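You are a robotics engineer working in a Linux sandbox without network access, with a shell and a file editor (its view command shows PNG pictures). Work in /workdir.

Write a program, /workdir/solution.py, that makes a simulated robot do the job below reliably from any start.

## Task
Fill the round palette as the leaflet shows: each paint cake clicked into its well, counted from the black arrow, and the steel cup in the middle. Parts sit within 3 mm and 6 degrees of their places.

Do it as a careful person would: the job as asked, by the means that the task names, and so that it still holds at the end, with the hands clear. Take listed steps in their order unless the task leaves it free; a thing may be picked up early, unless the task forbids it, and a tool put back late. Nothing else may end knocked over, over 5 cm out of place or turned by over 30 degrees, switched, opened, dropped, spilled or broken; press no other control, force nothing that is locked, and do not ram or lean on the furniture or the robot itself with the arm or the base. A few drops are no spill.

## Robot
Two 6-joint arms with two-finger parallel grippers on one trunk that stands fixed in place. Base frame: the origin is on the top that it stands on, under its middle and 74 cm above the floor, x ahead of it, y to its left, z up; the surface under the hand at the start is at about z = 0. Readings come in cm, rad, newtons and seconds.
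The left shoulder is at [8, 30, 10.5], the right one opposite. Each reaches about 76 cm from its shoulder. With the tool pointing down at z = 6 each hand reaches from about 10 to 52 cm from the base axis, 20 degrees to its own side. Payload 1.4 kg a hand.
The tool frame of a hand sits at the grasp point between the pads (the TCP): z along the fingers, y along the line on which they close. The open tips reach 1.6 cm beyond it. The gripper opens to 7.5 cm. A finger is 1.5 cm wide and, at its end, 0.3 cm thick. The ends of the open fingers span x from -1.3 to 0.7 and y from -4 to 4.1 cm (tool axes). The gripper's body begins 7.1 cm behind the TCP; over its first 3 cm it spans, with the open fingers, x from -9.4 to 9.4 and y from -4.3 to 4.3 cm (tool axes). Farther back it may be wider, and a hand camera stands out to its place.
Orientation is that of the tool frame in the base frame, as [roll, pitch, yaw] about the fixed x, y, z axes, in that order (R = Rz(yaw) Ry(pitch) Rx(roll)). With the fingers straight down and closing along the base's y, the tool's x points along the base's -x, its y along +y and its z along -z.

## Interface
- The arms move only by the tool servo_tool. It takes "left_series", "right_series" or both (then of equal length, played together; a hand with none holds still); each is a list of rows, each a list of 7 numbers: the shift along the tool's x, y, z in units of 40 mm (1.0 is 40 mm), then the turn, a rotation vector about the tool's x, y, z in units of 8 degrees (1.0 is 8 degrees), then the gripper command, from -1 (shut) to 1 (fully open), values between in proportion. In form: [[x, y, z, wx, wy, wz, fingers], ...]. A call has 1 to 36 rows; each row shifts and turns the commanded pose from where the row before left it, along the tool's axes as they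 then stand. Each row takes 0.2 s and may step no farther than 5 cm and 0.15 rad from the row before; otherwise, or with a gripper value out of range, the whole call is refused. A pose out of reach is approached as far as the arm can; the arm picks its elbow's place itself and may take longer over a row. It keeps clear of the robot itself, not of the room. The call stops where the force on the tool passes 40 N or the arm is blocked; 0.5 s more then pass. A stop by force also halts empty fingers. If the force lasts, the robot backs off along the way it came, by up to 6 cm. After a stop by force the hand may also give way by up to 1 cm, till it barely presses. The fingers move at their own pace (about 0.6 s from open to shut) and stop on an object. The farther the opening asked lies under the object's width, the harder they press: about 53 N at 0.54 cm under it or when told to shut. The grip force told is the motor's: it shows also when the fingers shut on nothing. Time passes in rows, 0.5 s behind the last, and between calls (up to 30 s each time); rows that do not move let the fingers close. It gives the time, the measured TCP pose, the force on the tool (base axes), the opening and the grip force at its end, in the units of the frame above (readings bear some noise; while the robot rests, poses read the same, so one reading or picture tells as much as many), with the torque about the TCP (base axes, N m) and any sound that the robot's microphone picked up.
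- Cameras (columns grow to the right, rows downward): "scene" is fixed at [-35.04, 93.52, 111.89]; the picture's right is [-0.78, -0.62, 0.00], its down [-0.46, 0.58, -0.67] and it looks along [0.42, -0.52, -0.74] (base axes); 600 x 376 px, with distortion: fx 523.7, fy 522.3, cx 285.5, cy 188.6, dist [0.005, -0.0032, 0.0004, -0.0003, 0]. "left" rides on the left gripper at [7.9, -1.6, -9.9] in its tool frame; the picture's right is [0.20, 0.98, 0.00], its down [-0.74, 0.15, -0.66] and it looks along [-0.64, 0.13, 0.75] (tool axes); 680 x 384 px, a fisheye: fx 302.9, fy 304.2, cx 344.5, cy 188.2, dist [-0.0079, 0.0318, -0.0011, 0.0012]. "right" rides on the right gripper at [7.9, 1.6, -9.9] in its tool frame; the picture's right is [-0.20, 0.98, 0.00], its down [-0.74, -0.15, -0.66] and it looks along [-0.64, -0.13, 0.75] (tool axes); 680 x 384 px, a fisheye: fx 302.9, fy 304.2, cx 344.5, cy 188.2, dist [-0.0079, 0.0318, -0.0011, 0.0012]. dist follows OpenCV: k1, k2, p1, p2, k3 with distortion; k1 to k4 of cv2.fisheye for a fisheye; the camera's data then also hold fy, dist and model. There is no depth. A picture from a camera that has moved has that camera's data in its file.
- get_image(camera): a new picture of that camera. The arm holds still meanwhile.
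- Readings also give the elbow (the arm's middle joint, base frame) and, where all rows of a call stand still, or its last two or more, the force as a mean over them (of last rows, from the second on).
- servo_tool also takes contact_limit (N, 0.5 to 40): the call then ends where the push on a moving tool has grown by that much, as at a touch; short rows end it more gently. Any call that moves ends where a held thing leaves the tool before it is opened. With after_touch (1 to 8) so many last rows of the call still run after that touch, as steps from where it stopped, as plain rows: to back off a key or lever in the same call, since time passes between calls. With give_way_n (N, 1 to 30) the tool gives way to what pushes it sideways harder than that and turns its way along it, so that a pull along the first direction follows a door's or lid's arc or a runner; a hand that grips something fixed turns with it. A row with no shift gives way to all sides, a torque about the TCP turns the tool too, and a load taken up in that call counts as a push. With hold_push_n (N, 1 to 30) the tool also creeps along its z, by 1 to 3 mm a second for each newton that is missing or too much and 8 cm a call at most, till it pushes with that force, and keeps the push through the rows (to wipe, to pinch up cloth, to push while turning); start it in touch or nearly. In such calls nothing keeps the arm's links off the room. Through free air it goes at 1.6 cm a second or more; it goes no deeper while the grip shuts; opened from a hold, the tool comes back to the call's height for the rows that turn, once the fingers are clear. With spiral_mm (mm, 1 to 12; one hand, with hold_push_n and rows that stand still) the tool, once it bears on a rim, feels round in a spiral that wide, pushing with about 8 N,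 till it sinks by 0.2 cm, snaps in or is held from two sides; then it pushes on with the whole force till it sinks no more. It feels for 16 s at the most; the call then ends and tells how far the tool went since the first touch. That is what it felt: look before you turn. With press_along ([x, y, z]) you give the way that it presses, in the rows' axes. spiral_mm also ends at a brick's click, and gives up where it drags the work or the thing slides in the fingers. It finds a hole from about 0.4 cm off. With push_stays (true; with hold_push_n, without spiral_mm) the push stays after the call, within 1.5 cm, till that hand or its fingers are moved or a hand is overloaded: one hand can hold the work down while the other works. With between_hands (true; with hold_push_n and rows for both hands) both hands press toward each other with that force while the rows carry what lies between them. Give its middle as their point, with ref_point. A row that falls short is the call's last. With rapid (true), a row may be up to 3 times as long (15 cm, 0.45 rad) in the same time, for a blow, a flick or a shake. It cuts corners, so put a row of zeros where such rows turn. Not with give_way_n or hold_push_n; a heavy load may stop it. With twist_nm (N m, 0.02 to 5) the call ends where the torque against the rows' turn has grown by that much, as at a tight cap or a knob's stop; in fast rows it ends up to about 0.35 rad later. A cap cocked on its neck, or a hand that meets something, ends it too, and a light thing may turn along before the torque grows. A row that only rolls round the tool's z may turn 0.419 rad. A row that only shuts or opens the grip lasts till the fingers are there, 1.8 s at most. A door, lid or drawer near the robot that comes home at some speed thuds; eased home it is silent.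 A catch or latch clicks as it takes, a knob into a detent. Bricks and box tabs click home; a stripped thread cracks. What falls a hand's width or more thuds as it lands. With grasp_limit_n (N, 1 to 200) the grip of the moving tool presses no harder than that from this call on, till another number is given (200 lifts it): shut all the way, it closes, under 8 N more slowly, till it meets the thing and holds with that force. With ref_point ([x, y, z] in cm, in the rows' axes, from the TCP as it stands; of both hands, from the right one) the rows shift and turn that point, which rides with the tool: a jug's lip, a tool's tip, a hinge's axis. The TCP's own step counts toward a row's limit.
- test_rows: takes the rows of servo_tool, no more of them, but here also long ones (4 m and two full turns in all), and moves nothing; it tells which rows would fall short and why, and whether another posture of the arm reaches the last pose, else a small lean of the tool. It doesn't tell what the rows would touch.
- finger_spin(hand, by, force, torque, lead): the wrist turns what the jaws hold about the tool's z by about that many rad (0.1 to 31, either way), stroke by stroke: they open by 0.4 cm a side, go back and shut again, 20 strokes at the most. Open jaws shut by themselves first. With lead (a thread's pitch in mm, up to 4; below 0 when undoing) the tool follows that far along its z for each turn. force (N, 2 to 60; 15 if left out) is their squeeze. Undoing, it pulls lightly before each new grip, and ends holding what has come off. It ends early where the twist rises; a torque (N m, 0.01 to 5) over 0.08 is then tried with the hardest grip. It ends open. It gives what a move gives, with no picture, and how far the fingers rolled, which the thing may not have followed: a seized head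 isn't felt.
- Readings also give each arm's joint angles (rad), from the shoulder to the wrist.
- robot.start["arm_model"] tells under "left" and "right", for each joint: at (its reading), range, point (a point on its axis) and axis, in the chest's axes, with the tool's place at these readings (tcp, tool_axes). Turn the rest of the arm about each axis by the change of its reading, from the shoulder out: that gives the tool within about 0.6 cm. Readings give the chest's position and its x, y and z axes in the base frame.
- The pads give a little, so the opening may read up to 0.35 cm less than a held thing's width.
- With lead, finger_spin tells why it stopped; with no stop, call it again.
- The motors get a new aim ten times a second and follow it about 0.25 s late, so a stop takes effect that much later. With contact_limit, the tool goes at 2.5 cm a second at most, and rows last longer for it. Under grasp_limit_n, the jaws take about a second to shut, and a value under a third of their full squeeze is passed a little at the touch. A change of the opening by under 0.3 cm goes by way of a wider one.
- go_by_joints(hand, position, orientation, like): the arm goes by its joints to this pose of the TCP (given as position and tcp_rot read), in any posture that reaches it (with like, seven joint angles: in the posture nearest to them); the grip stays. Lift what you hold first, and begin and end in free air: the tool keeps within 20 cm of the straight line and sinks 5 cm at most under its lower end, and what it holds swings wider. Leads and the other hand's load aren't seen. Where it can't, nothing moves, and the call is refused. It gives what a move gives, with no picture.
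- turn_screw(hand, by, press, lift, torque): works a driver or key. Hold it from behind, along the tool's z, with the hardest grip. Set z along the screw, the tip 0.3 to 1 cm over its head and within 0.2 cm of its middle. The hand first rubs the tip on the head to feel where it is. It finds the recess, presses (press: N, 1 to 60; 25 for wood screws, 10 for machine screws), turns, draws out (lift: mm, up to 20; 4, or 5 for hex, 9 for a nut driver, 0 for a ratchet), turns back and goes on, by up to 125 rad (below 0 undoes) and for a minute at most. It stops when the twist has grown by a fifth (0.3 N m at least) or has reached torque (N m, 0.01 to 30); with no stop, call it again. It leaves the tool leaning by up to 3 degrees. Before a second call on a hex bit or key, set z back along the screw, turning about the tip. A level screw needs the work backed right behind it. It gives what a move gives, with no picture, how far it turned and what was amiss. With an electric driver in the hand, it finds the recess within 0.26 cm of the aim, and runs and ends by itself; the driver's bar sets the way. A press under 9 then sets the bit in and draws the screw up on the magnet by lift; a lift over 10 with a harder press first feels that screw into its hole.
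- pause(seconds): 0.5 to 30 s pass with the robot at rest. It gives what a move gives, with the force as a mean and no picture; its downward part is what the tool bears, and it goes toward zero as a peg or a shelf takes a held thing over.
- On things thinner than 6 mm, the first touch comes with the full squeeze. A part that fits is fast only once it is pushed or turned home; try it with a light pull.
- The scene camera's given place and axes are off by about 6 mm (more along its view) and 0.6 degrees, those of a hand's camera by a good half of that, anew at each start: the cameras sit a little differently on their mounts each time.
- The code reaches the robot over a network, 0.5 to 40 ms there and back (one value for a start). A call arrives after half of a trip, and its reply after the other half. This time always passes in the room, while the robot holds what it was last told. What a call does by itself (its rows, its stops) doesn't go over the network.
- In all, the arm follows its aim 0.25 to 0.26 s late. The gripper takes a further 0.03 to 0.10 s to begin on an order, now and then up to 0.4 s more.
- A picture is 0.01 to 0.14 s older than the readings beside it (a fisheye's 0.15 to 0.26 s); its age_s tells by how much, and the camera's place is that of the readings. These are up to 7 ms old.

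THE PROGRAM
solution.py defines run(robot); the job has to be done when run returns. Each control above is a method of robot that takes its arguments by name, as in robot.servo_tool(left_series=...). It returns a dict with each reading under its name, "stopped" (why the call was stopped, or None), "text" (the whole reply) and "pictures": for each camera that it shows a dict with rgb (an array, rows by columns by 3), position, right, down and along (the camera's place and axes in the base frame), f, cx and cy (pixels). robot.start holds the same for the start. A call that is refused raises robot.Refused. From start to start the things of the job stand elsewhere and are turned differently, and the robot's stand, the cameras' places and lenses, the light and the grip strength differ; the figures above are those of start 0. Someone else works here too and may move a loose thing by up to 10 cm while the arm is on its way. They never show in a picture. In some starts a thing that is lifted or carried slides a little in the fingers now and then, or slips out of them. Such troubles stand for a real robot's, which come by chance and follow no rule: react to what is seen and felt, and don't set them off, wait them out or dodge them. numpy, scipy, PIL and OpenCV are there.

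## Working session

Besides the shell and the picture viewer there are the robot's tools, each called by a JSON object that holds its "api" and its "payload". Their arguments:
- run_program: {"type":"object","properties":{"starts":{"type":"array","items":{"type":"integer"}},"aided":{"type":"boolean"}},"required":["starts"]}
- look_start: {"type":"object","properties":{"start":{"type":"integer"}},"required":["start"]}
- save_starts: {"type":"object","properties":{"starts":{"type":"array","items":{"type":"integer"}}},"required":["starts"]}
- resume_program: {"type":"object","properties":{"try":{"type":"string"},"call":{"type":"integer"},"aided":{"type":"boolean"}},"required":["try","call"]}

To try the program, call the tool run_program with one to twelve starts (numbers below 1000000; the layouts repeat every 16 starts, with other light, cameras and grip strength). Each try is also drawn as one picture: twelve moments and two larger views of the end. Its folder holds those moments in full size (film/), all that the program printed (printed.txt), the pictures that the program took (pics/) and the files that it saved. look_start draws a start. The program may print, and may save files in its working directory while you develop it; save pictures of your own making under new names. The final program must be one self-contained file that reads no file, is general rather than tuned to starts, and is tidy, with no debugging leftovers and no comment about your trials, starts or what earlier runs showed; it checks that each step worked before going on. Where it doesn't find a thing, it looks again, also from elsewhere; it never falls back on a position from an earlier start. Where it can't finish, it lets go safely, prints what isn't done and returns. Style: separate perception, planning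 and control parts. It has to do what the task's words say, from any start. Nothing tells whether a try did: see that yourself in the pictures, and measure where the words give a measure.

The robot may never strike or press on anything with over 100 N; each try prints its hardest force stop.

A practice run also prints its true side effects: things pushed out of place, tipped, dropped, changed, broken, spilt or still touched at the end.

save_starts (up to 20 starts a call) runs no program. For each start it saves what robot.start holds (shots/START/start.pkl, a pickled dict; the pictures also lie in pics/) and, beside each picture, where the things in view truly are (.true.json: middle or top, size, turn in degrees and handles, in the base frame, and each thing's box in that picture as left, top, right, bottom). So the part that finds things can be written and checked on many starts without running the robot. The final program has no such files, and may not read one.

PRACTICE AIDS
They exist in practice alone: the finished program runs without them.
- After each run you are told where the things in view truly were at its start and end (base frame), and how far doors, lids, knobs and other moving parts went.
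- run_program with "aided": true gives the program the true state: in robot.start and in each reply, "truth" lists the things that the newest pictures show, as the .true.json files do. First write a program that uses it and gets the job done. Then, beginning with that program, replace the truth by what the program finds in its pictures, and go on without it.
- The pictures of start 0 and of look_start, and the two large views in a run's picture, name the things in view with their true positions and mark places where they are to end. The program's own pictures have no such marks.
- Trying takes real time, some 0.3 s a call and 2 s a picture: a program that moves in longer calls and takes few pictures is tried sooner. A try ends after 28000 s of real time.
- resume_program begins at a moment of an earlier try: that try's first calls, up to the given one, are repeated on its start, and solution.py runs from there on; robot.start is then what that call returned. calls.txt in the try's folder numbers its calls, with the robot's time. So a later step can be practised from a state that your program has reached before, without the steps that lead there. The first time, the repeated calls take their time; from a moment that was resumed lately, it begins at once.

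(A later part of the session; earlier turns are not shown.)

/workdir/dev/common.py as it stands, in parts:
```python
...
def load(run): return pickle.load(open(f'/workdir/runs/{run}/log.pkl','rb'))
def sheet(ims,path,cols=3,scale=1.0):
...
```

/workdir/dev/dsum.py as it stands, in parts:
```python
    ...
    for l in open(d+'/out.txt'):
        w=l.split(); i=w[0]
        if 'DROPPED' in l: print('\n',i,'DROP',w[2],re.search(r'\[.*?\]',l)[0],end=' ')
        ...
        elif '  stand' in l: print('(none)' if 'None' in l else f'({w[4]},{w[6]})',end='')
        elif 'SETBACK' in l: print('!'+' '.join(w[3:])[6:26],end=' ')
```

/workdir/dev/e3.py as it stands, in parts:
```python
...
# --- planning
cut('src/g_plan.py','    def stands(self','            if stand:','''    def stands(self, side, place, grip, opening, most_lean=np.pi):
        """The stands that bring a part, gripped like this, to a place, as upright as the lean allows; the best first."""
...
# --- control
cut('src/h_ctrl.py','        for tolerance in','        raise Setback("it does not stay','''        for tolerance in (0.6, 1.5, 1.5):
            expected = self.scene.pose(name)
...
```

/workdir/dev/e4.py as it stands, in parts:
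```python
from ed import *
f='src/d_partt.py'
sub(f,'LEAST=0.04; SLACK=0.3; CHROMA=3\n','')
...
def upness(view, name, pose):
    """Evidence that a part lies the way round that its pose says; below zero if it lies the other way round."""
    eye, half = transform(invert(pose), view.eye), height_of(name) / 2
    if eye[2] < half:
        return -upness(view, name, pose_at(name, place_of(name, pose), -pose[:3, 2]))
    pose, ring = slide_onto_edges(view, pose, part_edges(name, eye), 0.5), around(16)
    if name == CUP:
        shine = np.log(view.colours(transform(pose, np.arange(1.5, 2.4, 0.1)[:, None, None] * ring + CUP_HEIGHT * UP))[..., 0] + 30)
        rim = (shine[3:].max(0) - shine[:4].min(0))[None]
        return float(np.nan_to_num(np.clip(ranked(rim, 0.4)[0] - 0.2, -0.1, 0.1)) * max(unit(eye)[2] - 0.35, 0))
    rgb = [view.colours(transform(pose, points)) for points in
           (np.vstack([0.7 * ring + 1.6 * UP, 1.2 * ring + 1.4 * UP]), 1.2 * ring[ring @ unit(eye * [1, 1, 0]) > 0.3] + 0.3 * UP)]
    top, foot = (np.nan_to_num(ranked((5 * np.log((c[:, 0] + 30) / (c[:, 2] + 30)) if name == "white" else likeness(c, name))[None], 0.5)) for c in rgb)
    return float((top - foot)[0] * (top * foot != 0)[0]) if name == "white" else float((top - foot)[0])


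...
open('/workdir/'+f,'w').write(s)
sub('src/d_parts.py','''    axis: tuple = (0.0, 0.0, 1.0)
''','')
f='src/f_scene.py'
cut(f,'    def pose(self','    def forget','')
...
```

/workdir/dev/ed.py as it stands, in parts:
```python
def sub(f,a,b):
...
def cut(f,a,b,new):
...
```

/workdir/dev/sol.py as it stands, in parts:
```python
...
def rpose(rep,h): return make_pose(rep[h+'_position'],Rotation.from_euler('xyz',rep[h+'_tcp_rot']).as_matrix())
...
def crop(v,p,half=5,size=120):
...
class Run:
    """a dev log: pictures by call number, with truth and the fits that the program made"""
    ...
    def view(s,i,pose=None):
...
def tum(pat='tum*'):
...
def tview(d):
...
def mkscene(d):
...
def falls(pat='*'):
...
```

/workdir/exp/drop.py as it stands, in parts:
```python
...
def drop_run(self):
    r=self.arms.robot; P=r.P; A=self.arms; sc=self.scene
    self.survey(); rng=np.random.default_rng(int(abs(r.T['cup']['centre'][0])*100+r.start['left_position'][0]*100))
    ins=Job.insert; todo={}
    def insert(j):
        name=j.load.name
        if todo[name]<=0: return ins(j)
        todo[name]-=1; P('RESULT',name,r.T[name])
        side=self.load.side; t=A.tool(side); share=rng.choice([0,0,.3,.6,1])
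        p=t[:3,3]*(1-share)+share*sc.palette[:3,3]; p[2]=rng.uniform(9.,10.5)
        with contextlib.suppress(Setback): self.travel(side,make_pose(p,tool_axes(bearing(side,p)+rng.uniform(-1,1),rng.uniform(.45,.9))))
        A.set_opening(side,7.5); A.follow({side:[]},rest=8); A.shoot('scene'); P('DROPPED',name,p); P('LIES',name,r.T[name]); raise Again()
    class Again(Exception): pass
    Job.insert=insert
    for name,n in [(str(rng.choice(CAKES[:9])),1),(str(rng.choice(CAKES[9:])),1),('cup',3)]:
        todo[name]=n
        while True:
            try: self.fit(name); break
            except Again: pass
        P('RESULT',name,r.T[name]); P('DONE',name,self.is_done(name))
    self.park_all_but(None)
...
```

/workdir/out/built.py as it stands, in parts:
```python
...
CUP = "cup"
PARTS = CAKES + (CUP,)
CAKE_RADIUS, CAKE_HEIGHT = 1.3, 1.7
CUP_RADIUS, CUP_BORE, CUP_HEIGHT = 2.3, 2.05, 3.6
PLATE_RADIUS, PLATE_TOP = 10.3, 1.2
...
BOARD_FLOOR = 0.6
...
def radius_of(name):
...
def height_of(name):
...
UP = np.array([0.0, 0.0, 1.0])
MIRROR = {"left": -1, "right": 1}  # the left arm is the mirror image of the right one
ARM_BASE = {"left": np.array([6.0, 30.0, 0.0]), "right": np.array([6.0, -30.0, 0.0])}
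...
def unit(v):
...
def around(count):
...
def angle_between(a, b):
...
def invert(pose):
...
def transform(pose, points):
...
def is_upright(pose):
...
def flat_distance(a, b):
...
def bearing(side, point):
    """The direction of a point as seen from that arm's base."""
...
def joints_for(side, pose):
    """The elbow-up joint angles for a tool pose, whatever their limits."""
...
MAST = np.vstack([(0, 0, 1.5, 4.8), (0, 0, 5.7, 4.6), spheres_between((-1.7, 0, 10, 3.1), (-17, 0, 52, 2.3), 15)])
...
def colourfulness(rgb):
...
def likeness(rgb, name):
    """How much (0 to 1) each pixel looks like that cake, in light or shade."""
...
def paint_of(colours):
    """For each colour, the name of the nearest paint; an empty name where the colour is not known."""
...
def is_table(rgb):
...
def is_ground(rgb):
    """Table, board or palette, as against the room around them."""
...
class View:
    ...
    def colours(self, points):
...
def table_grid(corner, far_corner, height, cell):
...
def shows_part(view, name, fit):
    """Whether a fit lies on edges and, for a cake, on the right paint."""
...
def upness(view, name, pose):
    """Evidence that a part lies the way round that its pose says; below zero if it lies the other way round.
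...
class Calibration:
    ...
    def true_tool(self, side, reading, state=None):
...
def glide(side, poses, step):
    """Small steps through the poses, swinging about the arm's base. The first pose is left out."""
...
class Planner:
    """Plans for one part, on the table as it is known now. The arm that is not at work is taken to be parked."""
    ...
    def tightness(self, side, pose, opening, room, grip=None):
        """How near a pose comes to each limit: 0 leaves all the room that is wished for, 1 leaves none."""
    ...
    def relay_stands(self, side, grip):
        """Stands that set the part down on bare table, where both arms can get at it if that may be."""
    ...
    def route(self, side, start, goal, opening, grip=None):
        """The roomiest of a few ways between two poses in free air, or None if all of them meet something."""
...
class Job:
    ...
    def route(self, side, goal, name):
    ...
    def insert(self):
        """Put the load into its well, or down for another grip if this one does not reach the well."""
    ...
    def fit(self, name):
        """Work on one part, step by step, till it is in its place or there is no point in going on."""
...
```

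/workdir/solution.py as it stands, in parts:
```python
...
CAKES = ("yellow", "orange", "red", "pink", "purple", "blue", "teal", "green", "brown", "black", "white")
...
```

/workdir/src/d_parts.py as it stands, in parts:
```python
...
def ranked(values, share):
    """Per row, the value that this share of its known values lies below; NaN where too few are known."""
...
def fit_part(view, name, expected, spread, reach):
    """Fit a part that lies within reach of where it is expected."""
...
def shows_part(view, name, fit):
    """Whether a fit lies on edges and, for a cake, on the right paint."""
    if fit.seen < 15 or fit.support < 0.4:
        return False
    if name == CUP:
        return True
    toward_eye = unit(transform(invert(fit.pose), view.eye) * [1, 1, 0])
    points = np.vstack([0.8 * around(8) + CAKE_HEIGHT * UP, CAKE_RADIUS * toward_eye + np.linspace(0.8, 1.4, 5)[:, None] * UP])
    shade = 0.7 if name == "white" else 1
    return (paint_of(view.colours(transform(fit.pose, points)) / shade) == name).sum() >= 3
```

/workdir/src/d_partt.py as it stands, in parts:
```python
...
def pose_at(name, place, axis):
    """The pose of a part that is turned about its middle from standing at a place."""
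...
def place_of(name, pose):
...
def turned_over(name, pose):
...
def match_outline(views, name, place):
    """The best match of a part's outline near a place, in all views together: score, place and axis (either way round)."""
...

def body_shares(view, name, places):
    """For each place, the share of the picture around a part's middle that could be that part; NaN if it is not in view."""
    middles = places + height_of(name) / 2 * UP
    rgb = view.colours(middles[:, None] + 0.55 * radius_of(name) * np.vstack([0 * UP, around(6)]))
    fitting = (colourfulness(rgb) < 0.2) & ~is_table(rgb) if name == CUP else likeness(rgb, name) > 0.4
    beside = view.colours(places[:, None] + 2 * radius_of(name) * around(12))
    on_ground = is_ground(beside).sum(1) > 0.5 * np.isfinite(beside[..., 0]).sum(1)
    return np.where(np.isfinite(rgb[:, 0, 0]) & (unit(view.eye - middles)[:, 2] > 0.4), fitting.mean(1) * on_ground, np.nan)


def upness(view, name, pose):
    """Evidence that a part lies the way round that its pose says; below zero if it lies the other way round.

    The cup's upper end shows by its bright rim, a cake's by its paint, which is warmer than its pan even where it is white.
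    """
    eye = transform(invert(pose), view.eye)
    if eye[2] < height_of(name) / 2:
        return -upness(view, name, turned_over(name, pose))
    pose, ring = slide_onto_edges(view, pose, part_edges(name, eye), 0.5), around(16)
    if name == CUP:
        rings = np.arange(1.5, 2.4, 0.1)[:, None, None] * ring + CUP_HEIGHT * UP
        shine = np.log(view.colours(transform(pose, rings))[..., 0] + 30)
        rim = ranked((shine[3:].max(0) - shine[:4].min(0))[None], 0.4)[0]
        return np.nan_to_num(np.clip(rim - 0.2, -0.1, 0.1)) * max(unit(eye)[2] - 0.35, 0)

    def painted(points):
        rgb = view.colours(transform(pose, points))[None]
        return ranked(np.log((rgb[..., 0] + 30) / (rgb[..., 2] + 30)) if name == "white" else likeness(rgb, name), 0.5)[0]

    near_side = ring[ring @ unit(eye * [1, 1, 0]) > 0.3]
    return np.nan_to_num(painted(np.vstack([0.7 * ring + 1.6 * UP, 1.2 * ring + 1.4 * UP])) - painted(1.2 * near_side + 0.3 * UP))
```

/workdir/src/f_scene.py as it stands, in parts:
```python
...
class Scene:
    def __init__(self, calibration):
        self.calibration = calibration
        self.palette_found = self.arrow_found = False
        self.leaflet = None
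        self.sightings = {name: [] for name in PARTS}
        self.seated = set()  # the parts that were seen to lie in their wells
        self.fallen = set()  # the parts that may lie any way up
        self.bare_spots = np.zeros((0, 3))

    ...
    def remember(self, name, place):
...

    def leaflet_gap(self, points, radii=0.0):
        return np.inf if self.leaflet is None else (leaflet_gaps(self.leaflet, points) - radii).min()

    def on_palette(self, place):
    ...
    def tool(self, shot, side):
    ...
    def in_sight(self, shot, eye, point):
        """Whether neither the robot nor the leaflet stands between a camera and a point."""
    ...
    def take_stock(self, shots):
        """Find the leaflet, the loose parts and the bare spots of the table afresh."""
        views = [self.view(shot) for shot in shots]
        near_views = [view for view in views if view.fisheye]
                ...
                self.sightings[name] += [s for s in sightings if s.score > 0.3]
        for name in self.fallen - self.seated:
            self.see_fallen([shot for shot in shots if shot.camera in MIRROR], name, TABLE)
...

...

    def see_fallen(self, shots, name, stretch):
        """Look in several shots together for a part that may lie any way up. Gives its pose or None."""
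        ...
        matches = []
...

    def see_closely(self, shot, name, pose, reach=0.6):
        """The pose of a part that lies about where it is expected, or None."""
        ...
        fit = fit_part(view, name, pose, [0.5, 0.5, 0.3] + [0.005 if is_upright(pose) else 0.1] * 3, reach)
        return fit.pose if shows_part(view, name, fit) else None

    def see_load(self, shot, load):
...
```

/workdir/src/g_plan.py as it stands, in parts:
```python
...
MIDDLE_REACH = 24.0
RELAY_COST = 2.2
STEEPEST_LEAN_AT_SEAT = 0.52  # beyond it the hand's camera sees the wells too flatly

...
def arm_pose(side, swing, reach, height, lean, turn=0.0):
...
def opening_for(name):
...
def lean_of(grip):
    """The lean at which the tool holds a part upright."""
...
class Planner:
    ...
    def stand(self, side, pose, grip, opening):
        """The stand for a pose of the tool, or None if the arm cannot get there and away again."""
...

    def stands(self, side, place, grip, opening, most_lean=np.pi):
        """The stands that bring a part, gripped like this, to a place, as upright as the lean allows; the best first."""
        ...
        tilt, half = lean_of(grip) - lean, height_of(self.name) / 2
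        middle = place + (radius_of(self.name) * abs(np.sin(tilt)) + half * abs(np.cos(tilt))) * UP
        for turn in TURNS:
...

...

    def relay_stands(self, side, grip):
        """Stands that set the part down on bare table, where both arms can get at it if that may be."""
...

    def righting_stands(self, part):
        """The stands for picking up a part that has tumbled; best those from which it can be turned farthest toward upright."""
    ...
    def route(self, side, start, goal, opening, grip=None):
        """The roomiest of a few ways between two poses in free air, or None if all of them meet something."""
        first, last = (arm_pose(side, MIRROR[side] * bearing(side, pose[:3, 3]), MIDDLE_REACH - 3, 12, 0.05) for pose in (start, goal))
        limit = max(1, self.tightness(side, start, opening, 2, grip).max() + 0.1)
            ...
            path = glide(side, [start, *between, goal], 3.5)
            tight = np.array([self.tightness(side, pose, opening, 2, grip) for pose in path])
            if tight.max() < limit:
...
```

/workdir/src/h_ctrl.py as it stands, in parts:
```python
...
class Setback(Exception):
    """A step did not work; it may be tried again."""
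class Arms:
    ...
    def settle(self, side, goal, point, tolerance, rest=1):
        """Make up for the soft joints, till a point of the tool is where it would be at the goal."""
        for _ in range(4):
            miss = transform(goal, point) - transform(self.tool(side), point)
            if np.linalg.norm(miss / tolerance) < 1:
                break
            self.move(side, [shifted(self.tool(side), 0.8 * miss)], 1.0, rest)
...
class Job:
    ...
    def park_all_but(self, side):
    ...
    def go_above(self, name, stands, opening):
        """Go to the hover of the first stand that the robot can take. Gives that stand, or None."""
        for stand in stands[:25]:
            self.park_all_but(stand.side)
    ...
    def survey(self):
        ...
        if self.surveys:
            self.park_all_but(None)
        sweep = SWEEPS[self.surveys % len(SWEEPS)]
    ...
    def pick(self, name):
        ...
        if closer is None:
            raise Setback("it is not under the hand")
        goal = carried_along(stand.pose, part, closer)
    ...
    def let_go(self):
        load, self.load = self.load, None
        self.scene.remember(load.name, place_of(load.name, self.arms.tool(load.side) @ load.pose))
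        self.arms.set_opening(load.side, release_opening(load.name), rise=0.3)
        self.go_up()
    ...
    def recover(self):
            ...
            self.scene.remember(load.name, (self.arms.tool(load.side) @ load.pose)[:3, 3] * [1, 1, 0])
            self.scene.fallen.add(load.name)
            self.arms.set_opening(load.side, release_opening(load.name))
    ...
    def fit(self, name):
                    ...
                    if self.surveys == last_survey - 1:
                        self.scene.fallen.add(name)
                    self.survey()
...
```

View /workdir/out/a.png

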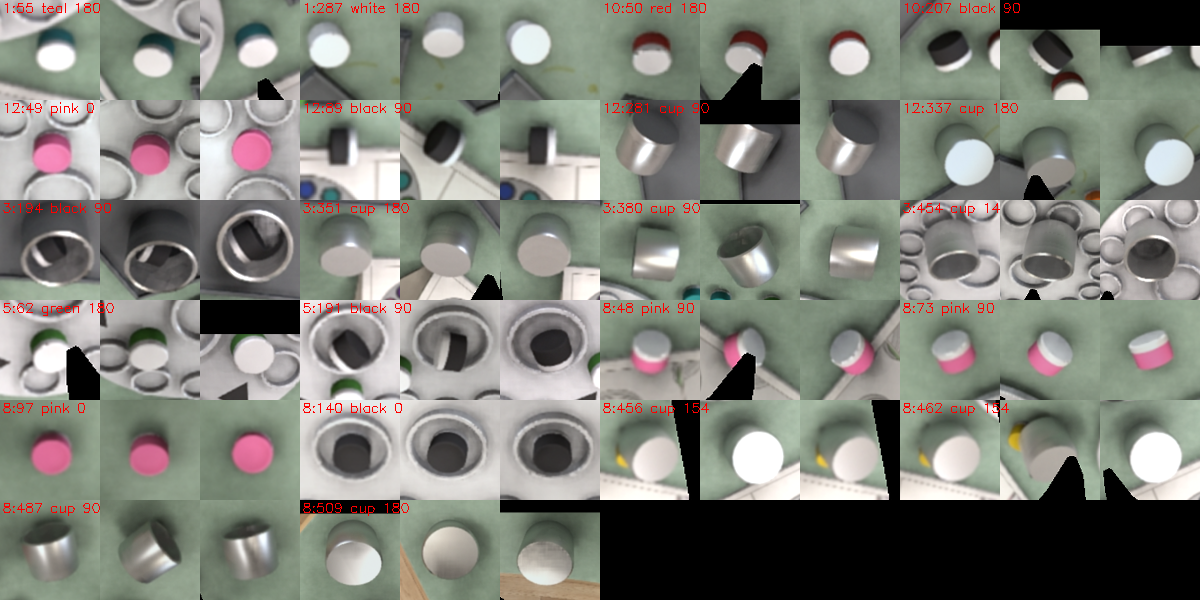

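```bash
cd /workdir && for s in 8 12; do grep -B7 -m1 "no free spot" runs/013_start$s/out.txt | cut -c1-230; done; grep -B9 -m1 "was stopped" runs/013_start10/out.txt | cut -c1-200;  grep -A14 "^441 == pick" runs/013_start10/out.txt | grep -v " pal " | cut -c1-200; grep -A20 "^478 == pick" runs/013_start8/out.txt | grep -v " pal " | cut -c1-200
cat > /tmp/t.py <<'EOF'
import sys; sys.path.insert(0,'dev')
from sol import *
for f in ('8','12'):
    i,sc,n,side,grip=pickle.load(open(f'out/fall_013_start{f}.pkl','rb'))[1][-1]; s=mkscene(sc); p=Planner(s,n); st=p.relay_stands(side,grip)
    R=Run('013_start'+f); t=s.calibration.true_tool(side,rpose(R.rep[i],side)); print(t[:3,3],joints_for(side,t),joints_for(side,st[0].hover),p.route(side,t,st[0].hover,4.4,grip) is None)
    print(np.array([p.tightness(side,q,4.4,2,grip) for q in glide(side,[t,st[0].hover],3.5)]).T.round(1))
EOF
python /tmp/t.py
```

```text
509   fallen cup 3 [-2.91 18.16  2.1 ] tilt 180 true [-3.3, 18.0, 1.8] tilt 180
511   stand left lean 2.54 turn -1.17 cost 7.76 [0.  0.  6.5] err [-0.05 -0.02 -0.12]
512   fit cup [-3.26 17.93  3.84] [ 0.   -0.01 -1.  ] 42 1.00 True true [-3.3, 18.0, 1.8] tilt 180
514   fit cup [-3.34 17.99  3.91] [-0.03 -0.03 -1.  ] 42 1.00 True true [-3.3, 18.0, 1.8] tilt 180
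517    MOVED cup [-3.4, 17.8, 1.8] [-3.2, 17.8, 8.3] -110.0 -110.0 tilt 178
517 == set_down cup t 1003.6
517   stand None 11
517 !! SETBACK there is no free spot to set it down
345   fallen cup 4 [22.07 17.73  1.64] tilt 180 true [20.7, 18.5, 1.8] tilt 180
348   stand right lean -2.39 turn -0.00 cost 7.73 [0.  0.  6.5] err [-0.15 -0.01  0.45]
349   fit cup [21.45 18.28  4.13] [-0.02  0.02 -1.  ] 55 0.64 True true [20.7, 18.5, 1.8] tilt 180
351   fit cup [21.39 18.01  4.41] [-0.02  0.01 -1.  ] 67 0.52 True true [20.7, 18.5, 1.8] tilt 180
355    MOVED cup [20.8, 18.5, 1.8] [20.9, 18.0, 6.3] -138.0 -137.0 tilt 177
355 == set_down cup t 680.1
355   stand None 2
355 !! SETBACK there is no free spot to set it down
224   fallen black 4 [24.86 23.43  1.02] tilt 150 true [21.2, -7.5, 1.3] tilt 90
226   stand left lean 2.17 turn 0.04 cost 5.69 [0.  0.  6.5] err [ 0.02 -0.08 -0.23]
227   fit black [24.13 23.6   2.09] [ 0.29 -0.   -0.96] 74 0.59 True true [21.2, -7.5, 1.3] tilt 90
229   fit black [24.13 23.48  2.48] [ 0.12  0.11 -0.99] 70 0.81 True true [21.2, -7.5, 1.3] tilt 90
230    call left t 426.0  F [2.0, -2.9, 13.8] w 4.78 []
231    call left t 426.9  F [7.0, -3.4, 21.0] w 4.78 []
232    call left t 427.8  F [6.0, -4.1, 25.8] w 4.8 []
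233    call left t 428.7  F [6.2, -6.0, 28.3] w 4.8 []
234    call left t 429.6  F [7.6, -4.0, 11.4] w 4.8 ['stopped in row 2 (left hand): the force on the tool passed its limit at 47 N (the readings are from after the stop); the commanded pose is now the
234 !! SETBACK a move was stopped (stopped in row 2 (left hand): the force on the tool passed its limit at 47 N (the readings are from after the stop); the commanded pose is now the measured one)
441 == pick cup t 852.6 [ 6.56 27.04  1.45] true [42.3, -1.8, 2.3] tilt 91
450   fallen cup 4 [21.98 20.38  2.56] tilt 90 true [42.3, -1.8, 2.3] tilt 91
458   fallen cup 4 [22.22 23.61  2.56] tilt 90 true [42.3, -1.8, 2.3] tilt 91
460   stand left lean 1.27 turn 0.37 cost 2.02 [0.  0.  6.5] err [-0.01 -0.07 -0.09]
461   fit cup [20.24 22.57  2.54] [ 1.   -0.    0.01] 69 0.39 False true [42.3, -1.8, 2.3] tilt 91
461 !! SETBACK it is not where it was seen
461 == survey None t 923.4
478 == pick cup t 925.9 [  8.11 -14.9    1.93] true [8.3, -13.5, 2.3] tilt 90
487   fallen cup 4 [  8.81 -13.74   2.56] tilt 90 true [8.3, -13.5, 2.3] tilt 90
490   stand left lean -0.82 turn -0.26 cost 1.47 [0.  0.  6.5] err [-0.66  0.06  0.11]
491   fit cup [  8.04 -15.3    2.98] [ 0.15  0.99 -0.  ] 79 0.52 True true [8.3, -13.5, 2.3] tilt 90
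493   fit cup [  8.09 -15.39   2.94] [0.15 0.99 0.01] 93 0.47 True true [8.3, -13.5, 2.3] tilt 90
496    MOVED cup [8.5, -13.6, 2.3] [8.6, -13.7, 8.2] 173.0 170.0 tilt 90
496 == set_down cup t 969.0
498   stand left lean -0.81 turn 1.36 cost 6.00 [0.  0.  6.5] err [ 0.45 -0.23 -0.16]
499    MOVED purple [6.1, 12.2, 0.9] [6.2, 12.8, 1.2] 10.0 9.0 tilt 25
499    call left t 975.8  F [5.1, -9.4, 27.4] w 4.46 []
500    MOVED purple [6.2, 12.8, 1.2] [5.7, 12.5, 0.8] 9.0 11.0 tilt 1
500    call left t 978.4 3 F [0.2, -2.8, 9.8] w 4.46 []
503 == pick cup t 983.0 [-2.23 18.15  1.82] true [-3.3, 18.0, 1.8] tilt 180
503 !! SETBACK there is no free way for the arm
509   fallen cup 3 [-2.91 18.16  2.1 ] tilt 180 true [-3.3, 18.0, 1.8] tilt 180
[-3.32 18.01  9.21] [ 2.77  0.06  2.15  1.42  1.92 -0.55] [ 1.47  0.1   2.03  0.18  1.38 -0.17] True
[[0.3 0.  0.  0.  0.  0.  0.  0.  0.  0.  0.  0.  0.  0.  0.  0.  0. ]
 [0.  0.  0.  0.  0.  0.8 1.9 2.7 2.6 2.5 2.2 1.9 1.3 0.4 0.  0.  0. ]
 [0.  0.  0.  0.  0.  0.  0.  0.  0.  0.  0.  0.  0.  0.  0.  0.  0. ]
 [0.  0.  0.  0.  0.  0.  0.  0.  0.  0.  0.  0.  0.  0.  0.  0.  0. ]
 [0.  0.  0.  0.  0.  0.  0.  0.  0.  0.  0.  0.  0.  0.  0.  0.  0. ]]
[21.67 17.07  8.01] [1.25 0.4  1.65 0.36 1.56 0.01] [ 2.6   0.25  2.11  1.48  2.1  -0.53] True
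[[0.  0.  0.  0.  0.  0.  0.  0.  0.  0.  0.  0.  0.  0.  0.  0.  0.  0.1 0.4 0.6]
 [0.  0.  0.  0.  0.  0.  0.  0.  0.5 1.3 2.1 2.5 3.1 2.8 2.  1.  0.2 0.  0.  0. ]
 [0.  0.  0.  0.  0.  0.  0.  0.  0.  0.  0.  0.  0.  0.  0.  0.  0.  0.  0.  0. ]
 [0.  0.  0.  0.  0.  0.  0.  0.  0.  0.  0.  0.  0.  0.  0.  0.  0.  0.  0.  0. ]
 [0.  0.  0.  0.  0.  0.  0.  0.  0.  0.  0.  0.  0.  0.  0.  0.  0.  0.  0.  0. ]]
```

```bash
cd /workdir && cat > /tmp/t.py <<'EOF'
import sys; sys.path.insert(0,'dev')
from sol import *
ims=[]
def add(v,p,t):
    im=crop(v,p,2.4,110).astype(float); g=im.mean(2,keepdims=True); im=cv2.GaussianBlur(im-g,(0,0),2)*7+g*.7
    ims.append(cv2.putText(np.clip(im,0,255).astype(np.uint8),t,(2,12),0,.4,(255,0,0)))
for d in tum():
    if d['key'][1]=='white': add(tview(d),d['centre'],str(d['tilt']))
ims=ims[:16]
for d in falls('013_start1'):
    if d['name']=='white':
        for s in d['get']()[:3]: add(d['S'].view(s),d['true'],'i')
ims=ims[:22]; ims+=[ims[0]*0]*(-len(ims)%11)
for run,I in (('8',(491,493)),('3',(383,384,385,386)),('12',(292,293,294,295))):
    R=Run('013_start'+run)
    for k,j,n,vp,fp,sup,ok in R.ev:
        if k=='fit' and j in I:
            v=R.view(j,vp); ims.append(cv2.putText(crop(v,transform(fp,1.8*UP),3.5,110),'%d %.3f'%(j,upness(v,n,fp)),(2,12),0,.4,(255,0,0)))
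sheet(ims,'out/a.png',11)
EOF
python /tmp/t.py
```

```text
(no output)
```

View /workdir/out/a.png

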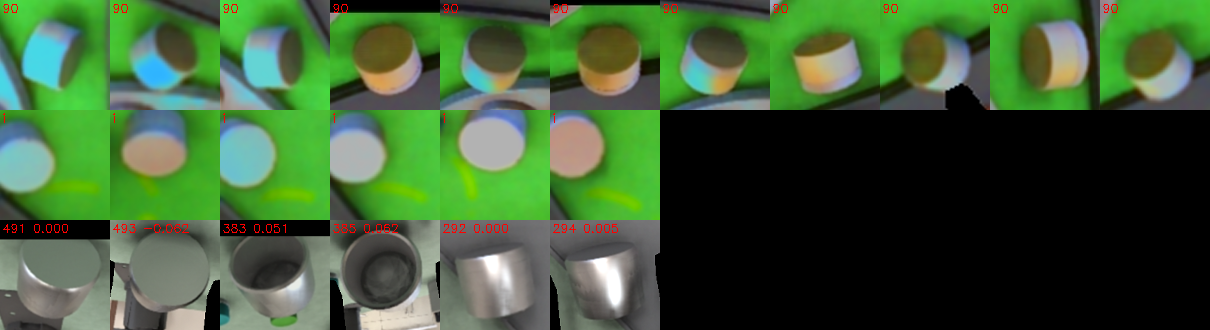

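```bash
cd /workdir && cat > /tmp/e.py <<'EOF'
import sys; sys.path.insert(0,'dev')
from ed import *
cut('src/d_partt.py','def body_shares',None,'''def body_shares(view, name, places):
    """For each place, the share of the picture around a part's middle that could be that part; NaN if it is not in view."""
    middles = places + height_of(name) / 2 * UP
    rgb = view.colours(middles[:, None] + radius_of(name) * np.vstack([0 * UP, 0.45 * around(6), 0.9 * around(12)]))
    fitting = (colourfulness(rgb) < 0.2) & ~is_table(rgb) if name == CUP else likeness(rgb, name) > 0.4
    beside = view.colours(places[:, None] + 2 * radius_of(name) * around(12))
    on_ground = is_ground(beside).sum(1) > 0.5 * np.isfinite(beside[..., 0]).sum(1)
    return np.where(np.isfinite(rgb[:, 0, 0]) & (unit(view.eye - middles)[:, 2] > 0.4), fitting.mean(1) * on_ground, np.nan)


def skin_colours(view, pose, band, end):
    """The colours of a cake's side at one height and of one of its ends, as far as they face the camera and are in view."""
    ring = around(16)
    points = np.vstack([0.95 * CAKE_RADIUS * ring + band * UP, 0.7 * ring + end * UP])
    normals = np.vstack([ring, 0 * ring + np.sign(end - band) * UP])
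    rgb = view.colours(transform(pose, points))
    return rgb[((unit(transform(invert(pose), view.eye) - points) * normals).sum(1) > 0.25) & np.isfinite(rgb[:, 0])]


def paint_colours(view, pose):
    return skin_colours(view, pose, 1.2, CAKE_HEIGHT)


def mouth_evidence(view, pose):
    """Above zero if the cup's bright rim shows at the end that its pose says, below zero if at the other end; at most 0.3."""
    eye = transform(invert(pose), view.eye)
    if eye[2] < CUP_HEIGHT / 2:
        return -mouth_evidence(view, turned_over(CUP, pose))
    rings = np.arange(1.5, 2.4, 0.1)[:, None, None] * around(16) + CUP_HEIGHT * UP
    shine = np.log(view.colours(transform(pose, rings))[..., 0] + 30)
    rim = ranked((shine[3:].max(0) - shine[:4].min(0))[None], 0.4)[0]
    return np.nan_to_num(np.clip(5 * rim - 1, -0.5, 0.5)) * max(unit(eye)[2] - 0.4, 0)


def resemblance(views, name, pose):
    """How much (0 to about 1) the views show that part lying like this, by its edges and by its paint, pan or mouth."""
    fits = [fit_part(view, name, pose, [0.4] * 3 + [0.05] * 3, 0.5) for view in views]
    support = sum(fit.matched for fit in fits) / (sum(fit.seen for fit in fits) + 15)
    if name == CUP:
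        return support + np.mean([mouth_evidence(view, fit.pose) for view, fit in zip(views, fits)])
    paint = likeness(np.vstack([paint_colours(view, fit.pose) for view, fit in zip(views, fits)]), name) > 0.4
    pan = np.vstack([skin_colours(view, fit.pose, 0.3, 0) for view, fit in zip(views, fits)])
    fitting = np.r_[paint, (colourfulness(pan) < 0.2) & (pan.max(1) > 85)]
    return support * paint.sum() / (len(paint) + 1) * fitting.sum() / (len(fitting) + 1)


''')
cut('src/d_parts.py','    toward_eye = unit(transform(invert(fit.pose)','\n\n\n','''    shade = 0.7 if name == "white" else 1
    return (paint_of(paint_colours(view, fit.pose) / shade) == name).sum() >= 3''')
sub('src/d_parts.py','''    if name == CUP:
        return True
''','''    if name == CUP or not is_upright(fit.pose):
        return True
''')
sub('src/d_parts.py','for a cake, on the right paint','for an upright cake, on the right paint')
sub('src/f_scene.py','self.fallen = set()  # the parts that may lie any way up','self.fallen = {}  # the parts that may lie any way up, with the axis that each had last')
sub('src/f_scene.py','self.fallen - self.seated','set(self.fallen) - self.seated')
cut('src/f_scene.py','    def see_fallen','    def see_closely','''    def outline_matches(self, shots, name, stretch):
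        """The poses within a stretch of the table at which a part's outline fits best, each with the views that show it."""
        views = [self.view(shot) for shot in shots]
        cells = table_grid(*stretch, BOARD_FLOOR / 2, 1.3 * radius_of(name)).reshape(-1, 3)
        cells[self.on_palette(cells), 2] += PLATE_TOP
        matches = []
        for cell, shares in zip(cells, np.transpose([body_shares(view, name, cells) for view in views])):
            if np.nansum(shares) > 0.1 * np.isfinite(shares).sum() and self.leaflet_gap([cell]) > 0:
                near = [view for view, shot, share in zip(views, shots, shares)
                        if np.isfinite(share) and self.in_sight(shot, view.eye, cell + height_of(name) * UP)]
                near = sorted(near, key=lambda view: np.linalg.norm(view.eye - cell))[:5]
                if len(near) > 1:
                    score, place, axis = match_outline(near, name, cell)
                    matches.append((score - 0.2 / len(near) ** 0.5, place, axis, near))
        while matches:
            _, place, axis, near = max(matches, key=lambda match: match[0])
            matches = [match for match in matches if flat_distance(match[1], place) > radius_of(name)]
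            self.dbg = _
            yield pose_at(name, place, axis), near

    def see_fallen(self, shots, name, stretch):
        """Look in several shots together for a part that may lie any way up. Gives its pose or None."""
        rated = [(resemblance(views, name, pose) + 0.03 * pose[:3, 2] @ self.fallen[name], pose)
                 for match, views in itertools.islice(self.outline_matches(shots, name, stretch), 12)
                 for pose in (match, turned_over(name, match))]
        score, pose = max(rated, key=lambda rating: rating[0], default=(0, None))
        if score < 0.45:
            return None
        self.remember(name, place_of(name, pose))
        return pose

''')
EOF
python /tmp/e.py
cat > dev/t_fall.py <<'EOF'
from sol import *
import time
res=[]
for d in falls(sys.argv[1]):
    n=d['name']; s=d['S']; t=time.time(); L=[]
    for m,V in itertools.islice(s.outline_matches(d['get'](),n,d['stretch']),12):
        for p in (m,turned_over(n,m)): L.append((s.dbg,resemblance(V,n,p),len(V),flat_distance(place_of(n,p),d['true']),np.degrees(angle_between(p[:3,2],UP)),s.on_palette(p[:3,3]),*place_of(n,p),crop(V[0],transform(p,height_of(n)/2*UP),4,90)))
    res.append((d['run'][9:],d['i'],n,len(d['shots']),d['tilt'],time.time()-t,np.array([l[:-1] for l in L]).reshape(-1,9),[l[-1] for l in L]))
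pickle.dump(res,open('out/tf_%s.pkl'%sys.argv[2],'wb'))
EOF
cat > dev/t_fall2.py <<'EOF'
from sol import *
ims=[]
for run,i,n,k,tilt,t,L,I in sorted([r for f in glob.glob('out/tf_*.pkl') for r in pickle.load(open(f,'rb'))],key=lambda r:r[2]):
    sc=L[:,0]+L[:,1]; o=f'{run}:{i} {n} {k} t{tilt} {t:.0f}s'
    for m in (L[:,3]<2,L[:,3]>3):
        if not m.any(): o+=' | -'; continue
        j=np.where(m,sc,-9).argmax(); o+=' | #%d %.2f %.2f/%.2f n%d t%.0f%s'%(j//2,*L[j,:2],L[j^1,1],L[j,2],L[j,4],'P'*int(L[j,5]))
        if L[j,3]>3 and sc[j]>.6: ims.append(cv2.putText(I[j].copy(),'%s %.2f'%(n,sc[j]),(2,12),0,.4,(255,0,0)))
    print(o)
sheet(ims,'out/a.png',13)
EOF
export OMP_NUM_THREADS=1 OPENBLAS_NUM_THREADS=1
(timeout 570 python dev/t_fall.py '013_start1*' a &  timeout 570 python dev/t_fall.py '013_start[358]' b; wait); python dev/t_fall2.py
```

```text
3:194 black 4 t90 3s | #3 0.32 0.48/0.13 n4 t90 | #0 0.52 0.00/0.00 n2 t0
3:202 black 4 t90 3s | - | #0 0.79 0.00/0.00 n4 t0
3:235 black 16 t90 14s | #7 0.28 0.23/0.00 n5 t45 | #0 0.78 0.02/0.00 n5 t180
5:191 black 3 t90 2s | #2 0.47 0.71/0.19 n3 t90P | #0 0.71 0.00/0.00 n2 t60
5:200 black 4 t90 4s | #6 0.31 0.16/0.13 n2 t90P | #0 0.79 0.00/0.00 n4 t0
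5:241 black 16 t90 13s | #9 0.45 0.80/0.08 n5 t90P | #1 0.74 0.02/0.00 n5 t150
8:140 black 3 t0 2s | #1 0.64 0.70/0.11 n3 t0P | #0 0.65 0.00/0.00 n2 t45
8:148 black 4 t0 4s | #2 0.62 0.64/0.09 n2 t0P | #0 0.79 0.01/0.00 n4 t180
8:222 black 16 t0 13s | #3 0.65 0.67/0.12 n5 t0P | #0 0.75 0.07/0.00 n4 t180
10:207 black 4 t90 3s | #0 0.52 0.81/0.31 n3 t90 | #3 0.29 0.24/0.06 n2 t105
10:216 black 4 t90 4s | #2 0.54 0.65/0.01 n4 t90 | #0 0.70 0.00/0.00 n2 t0
10:276 black 16 t90 15s | #6 0.53 0.73/0.02 n5 t90 | #0 0.77 0.00/0.00 n5 t0
12:89 black 4 t90 4s | #1 0.53 0.79/0.16 n4 t90 | #0 0.72 0.00/0.00 n4 t0
12:95 black 3 t90 2s | #1 0.50 0.75/0.04 n3 t90 | #0 0.66 0.00/0.00 n3 t165
12:129 black 16 t90 15s | #5 0.47 0.74/0.08 n5 t90 | #0 0.72 0.00/0.00 n5 t135
3:50 brown 4 t90 0s | - | -
3:81 brown 16 t90 4s | #2 0.60 0.58/0.02 n3 t90 | #0 0.73 0.59/0.00 n3 t45
3:88 brown 3 t90 0s | - | #0 0.77 0.79/0.11 n3 t0
3:351 cup 4 t180 3s | #0 0.50 0.89/0.35 n4 t180 | #2 0.28 0.51/0.22 n2 t90P
3:357 cup 3 t180 2s | #0 0.61 0.95/0.34 n3 t180 | #1 0.22 0.44/0.34 n2 t75P
3:380 cup 4 t90 3s | #0 0.48 0.59/0.59 n4 t90 | #4 0.19 0.53/0.08 n2 t135P
3:404 cup 4 t0 2s | #0 0.67 0.98/0.44 n4 t0 | #4 0.22 0.55/0.28 n2 t90P
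3:427 cup 4 t0 3s | #0 0.65 0.89/0.38 n4 t0 | #2 0.27 0.51/0.25 n2 t75P
3:454 cup 4 t14 3s | #0 0.42 0.73/0.43 n4 t15P | #6 0.20 0.69/0.59 n4 t135
3:480 cup 4 t0 3s | #0 0.66 0.88/0.40 n4 t0 | #8 0.17 0.52/0.52 n2 t165P
5:408 cup 4 t0 2s | #0 0.64 1.00/0.49 n4 t0 | #1 0.27 0.56/0.50 n2 t90
5:429 cup 4 t91 2s | - | #3 0.18 0.62/0.55 n2 t135
5:460 cup 16 t91 13s | - | #2 0.25 0.62/0.43 n5 t135
5:468 cup 4 t91 4s | - | #5 0.21 0.65/0.43 n2 t135
8:456 cup 3 t154 2s | #0 0.45 0.76/0.07 n2 t135 | #5 0.19 0.59/0.56 n3 t135
8:462 cup 3 t154 2s | #0 0.49 0.60/0.14 n3 t135 | #6 0.17 0.67/0.58 n2 t135
8:487 cup 4 t90 2s | #0 0.55 0.61/0.59 n4 t90 | #11 0.12 0.59/0.39 n2 t120
8:509 cup 3 t180 1s | #0 0.62 0.95/0.25 n3 t180 | #1 0.31 0.45/0.41 n2 t30
1:574 cup 4 t0 3s | #0 0.60 0.92/0.38 n4 t0 | #3 0.22 0.58/0.08 n2 t105P
1:595 cup 4 t0 3s | - | #2 0.21 0.65/0.64 n3 t135
1:629 cup 16 t0 13s | #0 0.60 0.70/0.60 n3 t0 | #5 0.27 0.67/0.62 n5 t135
1:635 cup 3 t0 2s | #0 0.56 0.76/0.46 n3 t0 | #6 0.13 0.57/0.33 n2 t45
1:657 cup 3 t0 1s | #0 0.57 0.70/0.42 n2 t0 | #3 0.17 0.62/0.50 n2 t150
12:281 cup 4 t90 3s | #0 0.39 0.68/0.37 n3 t90 | #3 0.27 0.57/0.47 n2 t135
12:289 cup 4 t90 2s | #0 0.55 0.76/0.54 n4 t90 | #1 0.21 0.46/0.19 n3 t180P
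12:314 cup 4 t0 3s | #0 0.66 0.88/0.44 n4 t0 | #3 0.25 0.61/0.08 n4 t90P
12:337 cup 4 t180 3s | #0 0.43 0.84/0.34 n3 t180 | #3 0.26 0.62/0.25 n4 t90P
12:345 cup 4 t180 2s | #0 0.61 1.03/0.25 n4 t180 | #10 0.13 0.62/0.47 n3 t30
5:62 green 3 t180 0s | #0 0.44 0.72/0.02 n3 t180P | -
5:93 green 16 t180 2s | #0 0.60 0.73/0.01 n5 t180P | #1 0.23 0.00/0.00 n5 t30P
5:99 green 3 t180 0s | #0 0.59 0.78/0.01 n3 t180P | -
8:48 pink 3 t90 0s | #0 0.65 0.65/0.02 n2 t90 | -
8:73 pink 4 t90 0s | #0 0.72 0.73/0.06 n4 t90 | -
8:97 pink 4 t0 1s | #0 0.80 0.71/0.09 n4 t0 | -
12:49 pink 4 t0 0s | #0 0.77 0.72/0.10 n4 t0P | -
10:50 red 4 t180 0s | #0 0.71 0.77/0.01 n4 t180 | -
10:59 red 4 t180 0s | - | -
10:90 red 16 t180 1s | #0 0.60 0.78/0.01 n5 t180 | -
1:55 teal 3 t180 0s | #0 0.72 0.67/0.02 n3 t180 | -
1:67 teal 3 t180 0s | #0 0.53 0.63/0.02 n3 t180 | -
1:629 teal 16 t180 2s | #0 0.57 0.54/0.03 n5 t180 | -
1:287 white 4 t180 1s | #0 0.77 0.72/0.54 n3 t0 | #1 0.29 0.55/0.41 n2 t135P
1:295 white 4 t180 0s | #0 0.78 0.63/0.35 n4 t0 | -
```

```bash
cd /workdir && cat > /tmp/e.py <<'EOF'
import sys; sys.path.insert(0,'dev')
from ed import *
sub('src/d_partt.py','''    rgb = view.colours(middles[:, None] + radius_of(name) * np.vstack([0 * UP, 0.45 * around(6), 0.9 * around(12)]))
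''','''    rgb = view.colours(np.hstack([middles[:, None] + 0.45 * radius_of(name) * around(6), places[:, None] + 0.9 * radius_of(name) * around(12)]))
''')
sub('src/f_scene.py','''        matches = []
''','''        for other in PARTS:
            if other != name and other not in self.fallen and self.place(other) is not None:
                cells = cells[flat_distance(cells, self.place(other)) > radius_of(other) + 0.3]
        matches = []
''')
cut('src/f_scene.py','        while matches:','        self.remember(name, place_of(name, pose))','''        while matches:
            score, place, axis, near = max(matches, key=lambda match: match[0])
            matches = [match for match in matches if flat_distance(match[1], place) > radius_of(name)]
            yield score, pose_at(name, place, axis), near

    def see_fallen(self, shots, name, stretch):
        """Look in several shots together for a part that may lie any way up. Gives its pose or None."""
        rated = [(score * (resemblance(views, name, pose) + 0.03 * pose[:3, 2] @ self.fallen[name]), pose)
                 for score, match, views in itertools.islice(self.outline_matches(shots, name, stretch), 12)
                 for pose in (match, turned_over(name, match))]
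        score, pose = max(rated, key=lambda rating: rating[0], default=(0, None))
        if score < 0.21:
            return None
''')
sub('src/f_scene.py',"at which a part's outline fits best, each with the views that show it","at which a part's outline fits, the best first: score, pose and views")
sub('dev/t_fall.py','for m,V in','for s.dbg,m,V in')
cut('src/g_plan.py','    def stands(','        middle = place','''    def stands(self, side, place, grip, opening, tilt=0.0):
        """The stands that bring a part, gripped like this, to a place, upright or with that much tilt left; the best first."""
        found, half = [], height_of(self.name) / 2
        lean = lean_of(grip) - np.sign(lean_of(grip)) * tilt
''')
cut('src/g_plan.py','    def relay_stands','    def righting_stands','''    def relay_spots(self):
        """Bare spots of the table; first those where both arms can get at a part with ease."""
        spots = self.scene.bare_spots
        free = (cdist(spots[:, :2], self.things[:, :2]) - self.things[:, 3]).min(1) - radius_of(self.name)
        reaches = np.array([flat_distance(spots, base) for base in ARM_BASE.values()])
        awkward = np.maximum([5 - free, (reaches.max(0) - 40) / 2, 16 - reaches.min(0), 16 - flat_distance(spots, MAST[0]),
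                              spots[:, 0] - 36, 3 * (9 - spots[:, 0])], 0).sum(0)
        return spots[free > 2.5][awkward[free > 2.5].argsort()]

    def relay_stands(self, side, grip):
        """Stands that set the part down, spot by spot: upright, or tilted so that it tips upright, or else onto its side."""
        for tilt, spot in itertools.product(RELEASE_TILTS, self.relay_spots()[:200:5]):
            lean = lean_of(grip) - np.sign(lean_of(grip)) * tilt
            if -0.62 < lean < 0.85:
                yield from [stand for stand in self.stands(side, spot, grip, opening_for(self.name), tilt) if stand.cost < 2 + 2 * abs(lean)][:3]

''')
sub('src/g_plan.py','STEEPEST_LEAN_AT_SEAT =','RELEASE_TILTS = (0, 0.3, 0.55, np.pi / 2, 1.75, 1.95)\nSTEEPEST_LEAN_AT_SEAT =')
cut('src/g_plan.py','        first, last = (arm_pose','            tight = np.array([self.tight','''        swings = [MIRROR[side] * bearing(side, pose[:3, 3]) for pose in (start, goal)]
        raised = [arm_pose(side, swing, MIDDLE_REACH - 3, 12, 0.05) for swing in swings]
        drawn_in = [arm_pose(side, swing, 13.5, 11, -0.15) for swing in swings]
        limit = max(1, self.tightness(side, start, opening, 2, grip).max() + 0.1)
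        found = []
        for between in ([], raised[:1], raised[1:], raised, drawn_in):
            path = glide(side, [start, *between, goal], 3.5)
''')
sub('src/h_ctrl.py','for stand in stands[:25]:','for stand in itertools.islice(stands, 25):')
sub('src/h_ctrl.py','self.scene.fallen.add(load.name)','self.scene.fallen[load.name] = UP')
sub('src/h_ctrl.py','self.scene.fallen.add(name)','self.scene.fallen.setdefault(name, UP)')
sub('src/h_ctrl.py','''        self.scene.remember(load.name, place_of(load.name, self.arms.tool(load.side) @ load.pose))
''','''        self.scene.put(load.name, self.arms.tool(load.side) @ load.pose)
''')
sub('src/f_scene.py','''    def leaflet_gap(''','''    def put(self, name, pose):
        """Note that a part was let go in this pose."""
        self.remember(name, place_of(name, pose))
        if name in self.fallen or not is_upright(pose):
            self.fallen[name] = pose[:3, 2]

    def leaflet_gap(''')
sub('src/f_scene.py','''        return fit.pose if shows_part(view, name, fit) else None
''','''        if name == CUP and name in self.fallen and mouth_evidence(view, fit.pose) < -0.15:
            self.fallen[name] = -3 * pose[:3, 2]
            return None
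        return fit.pose if shows_part(view, name, fit) else None
''')
EOF
python /tmp/e.py
cat > /tmp/t.py <<'EOF'
import sys; sys.path.insert(0,'dev')
from sol import *
import time
for f in ('8','12','3','5'):
  R=Run('013_start'+f); seen=set()
  for i,sc,n,side,grip in pickle.load(open(f'out/fall_013_start{f}.pkl','rb'))[1]:
    if i in seen: continue
    seen.add(i); t0=time.time()
    s=mkscene(sc); p=Planner(s,n); t=s.calibration.true_tool(side,rpose(R.rep[i],side))
    for k,st in enumerate(itertools.islice(p.relay_stands(side,grip),25)):
        if p.route(side,t,st.hover,4.4,grip): print(f,i,n,side,'L %.2f'%lean_of(grip),k,st.pose[:3,3],'lean %.2f tilt %.2f cost %.1f'%(lean_of(invert(st.pose)),angle_between((st.pose@grip)[:3,2],UP),st.cost),'%.1fs'%(time.time()-t0)); break
    else: print(f,i,'none',lean_of(grip))
EOF
python /tmp/t.py
```

```text
8 57 pink left L 2.02 0 [13.79 10.32  2.37] lean 0.45 tilt 1.57 cost 0.2 0.1s
8 82 pink right L -0.81 0 [14.6   9.98  2.1 ] lean -0.51 tilt 0.30 cost 2.9 0.1s
8 156 black left L 2.47 0 [14.01 10.74  2.33] lean 0.72 tilt 1.75 cost 0.8 0.1s
8 280 black right L 2.42 0 [16.   -6.87  2.3 ] lean 0.85 tilt 1.57 cost 1.1 0.1s
8 321 black left L 2.16 0 [15.86 -5.48  2.29] lean 0.59 tilt 1.57 cost 0.4 0.1s
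8 471 cup left L 2.52 0 [ 10.06 -11.47   3.2 ] lean 0.77 tilt 1.75 cost 0.8 0.1s
8 496 cup left L -0.81 0 [12.38  1.94  3.15] lean -0.51 tilt 0.30 cost 1.9 0.1s
8 517 cup left L 2.54 0 [ 10.05 -11.48   3.12] lean 0.79 tilt 1.75 cost 0.8 0.1s
12 243 black right L -2.38 0 [17.58  6.35  2.47] lean -0.43 tilt 1.95 cost 1.8 0.1s
12 298 cup right L 1.27 0 [17.87  7.59  3.26] lean 0.72 tilt 0.55 cost 0.6 0.1s
12 355 cup right L -2.38 0 [18.23  7.97  3.56] lean -0.43 tilt 1.95 cost 2.2 0.1s
3 365 cup right L -2.38 0 [16.4   7.97  3.49] lean -0.43 tilt 1.95 cost 2.1 0.1s
3 389 cup right L -0.83 0 [16.31  7.97  3.13] lean -0.53 tilt 0.30 cost 2.4 0.1s
3 464 cup right L 0.25 0 [15.96  7.86  2.5 ] lean 0.25 tilt 0.00 cost 0.0 0.1s
5 262 black left L 2.34 0 [15.86  2.95  2.06] lean 0.77 tilt 1.57 cost 0.8 0.1s
```

```bash
cd /workdir && cat > /tmp/t.py <<'EOF'
import sys; sys.path.insert(0,'dev')
from sol import *
for d in sorted(glob.glob('runs/011_*')):
    log=pickle.load(open(d+'/log2.pkl','rb'))[0]; F=[]; since=99
    for i,(n,k,o) in enumerate(log):
        if n!='servo_tool': continue
        since=0 if 'hold_push_n' in k else since+1
        h='left' if 'left_series' in k else 'right'
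        if since>2: F.append((o[h+'_ft_force'][2],np.linalg.norm(o[h+'_ft_force']),i))
    F=np.array(F); print(d[9:],np.sort(F[:,0])[-4:],F[:,1].max().round(1),F[F[:,0].argmax(),2])
EOF
python /tmp/t.py
```

```text
start17 [2.6 2.9 3.  4.5] 8.7 303.0
start18 [2.8 2.9 3.1 3.9] 11.7 38.0
start19 [2.7 2.8 3.3 3.3] 14.0 170.0
start20 [2.8 2.9 3.7 4.6] 10.8 93.0
start24 [2.3 2.5 2.9 4.9] 9.0 326.0
start25 [2.9 3.  3.2 3.5] 10.6 122.0
start26 [3.  4.  4.  5.2] 10.1 269.0
start27 [2.6 2.9 3.5 4. ] 10.2 207.0
start28 [2.3 2.4 2.6 3. ] 12.1 172.0
start30 [2.3 2.4 2.6 4.5] 12.3 178.0
start31 [2.9 3.1 3.5 3.7] 10.6 116.0
```

```bash
cd /workdir && cat > /tmp/e.py <<'EOF'
import sys; sys.path.insert(0,'dev')
from ed import *
sub('src/f_scene.py','-3 * pose[:3, 2]','-pose[:3, 2]')
sub('src/f_scene.py','0.03 * pose[:3, 2] @','0.08 * pose[:3, 2] @')
sub('src/h_ctrl.py','"it is not under the hand"','"it does not show under the hand as expected"')
sub('src/h_ctrl.py','''        for _ in range(4):
            miss =''','''        for _ in range(4):
            if self.reply[f"{side}_ft_force"][2] > 15:
                raise Setback("the hand bears on something")
            miss =''')
sub('exp/drop.py',"[(str(rng.choice(CAKES[:9])),1),(str(rng.choice(CAKES[9:])),1),('cup',3)]","[(str(rng.choice(CAKES[:8])),1),(str(rng.choice(CAKES[8:10])),1),('cup',3)]")
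sub('exp/drop.py',"    self.park_all_but(None)","    with contextlib.suppress(Setback): self.park_all_but(None)")
sub('dev/dsum.py',"w=l.split();","w=l.split() or [''];")
sub('dev/dsum.py',"elif 'SETBACK' in l:","elif 'SETBACK' in l and 'free way' not in l:")
EOF
python /tmp/e.py; ./build.sh && cat exp/drop.py >> solution.py
```

```text
1931 solution.py
```

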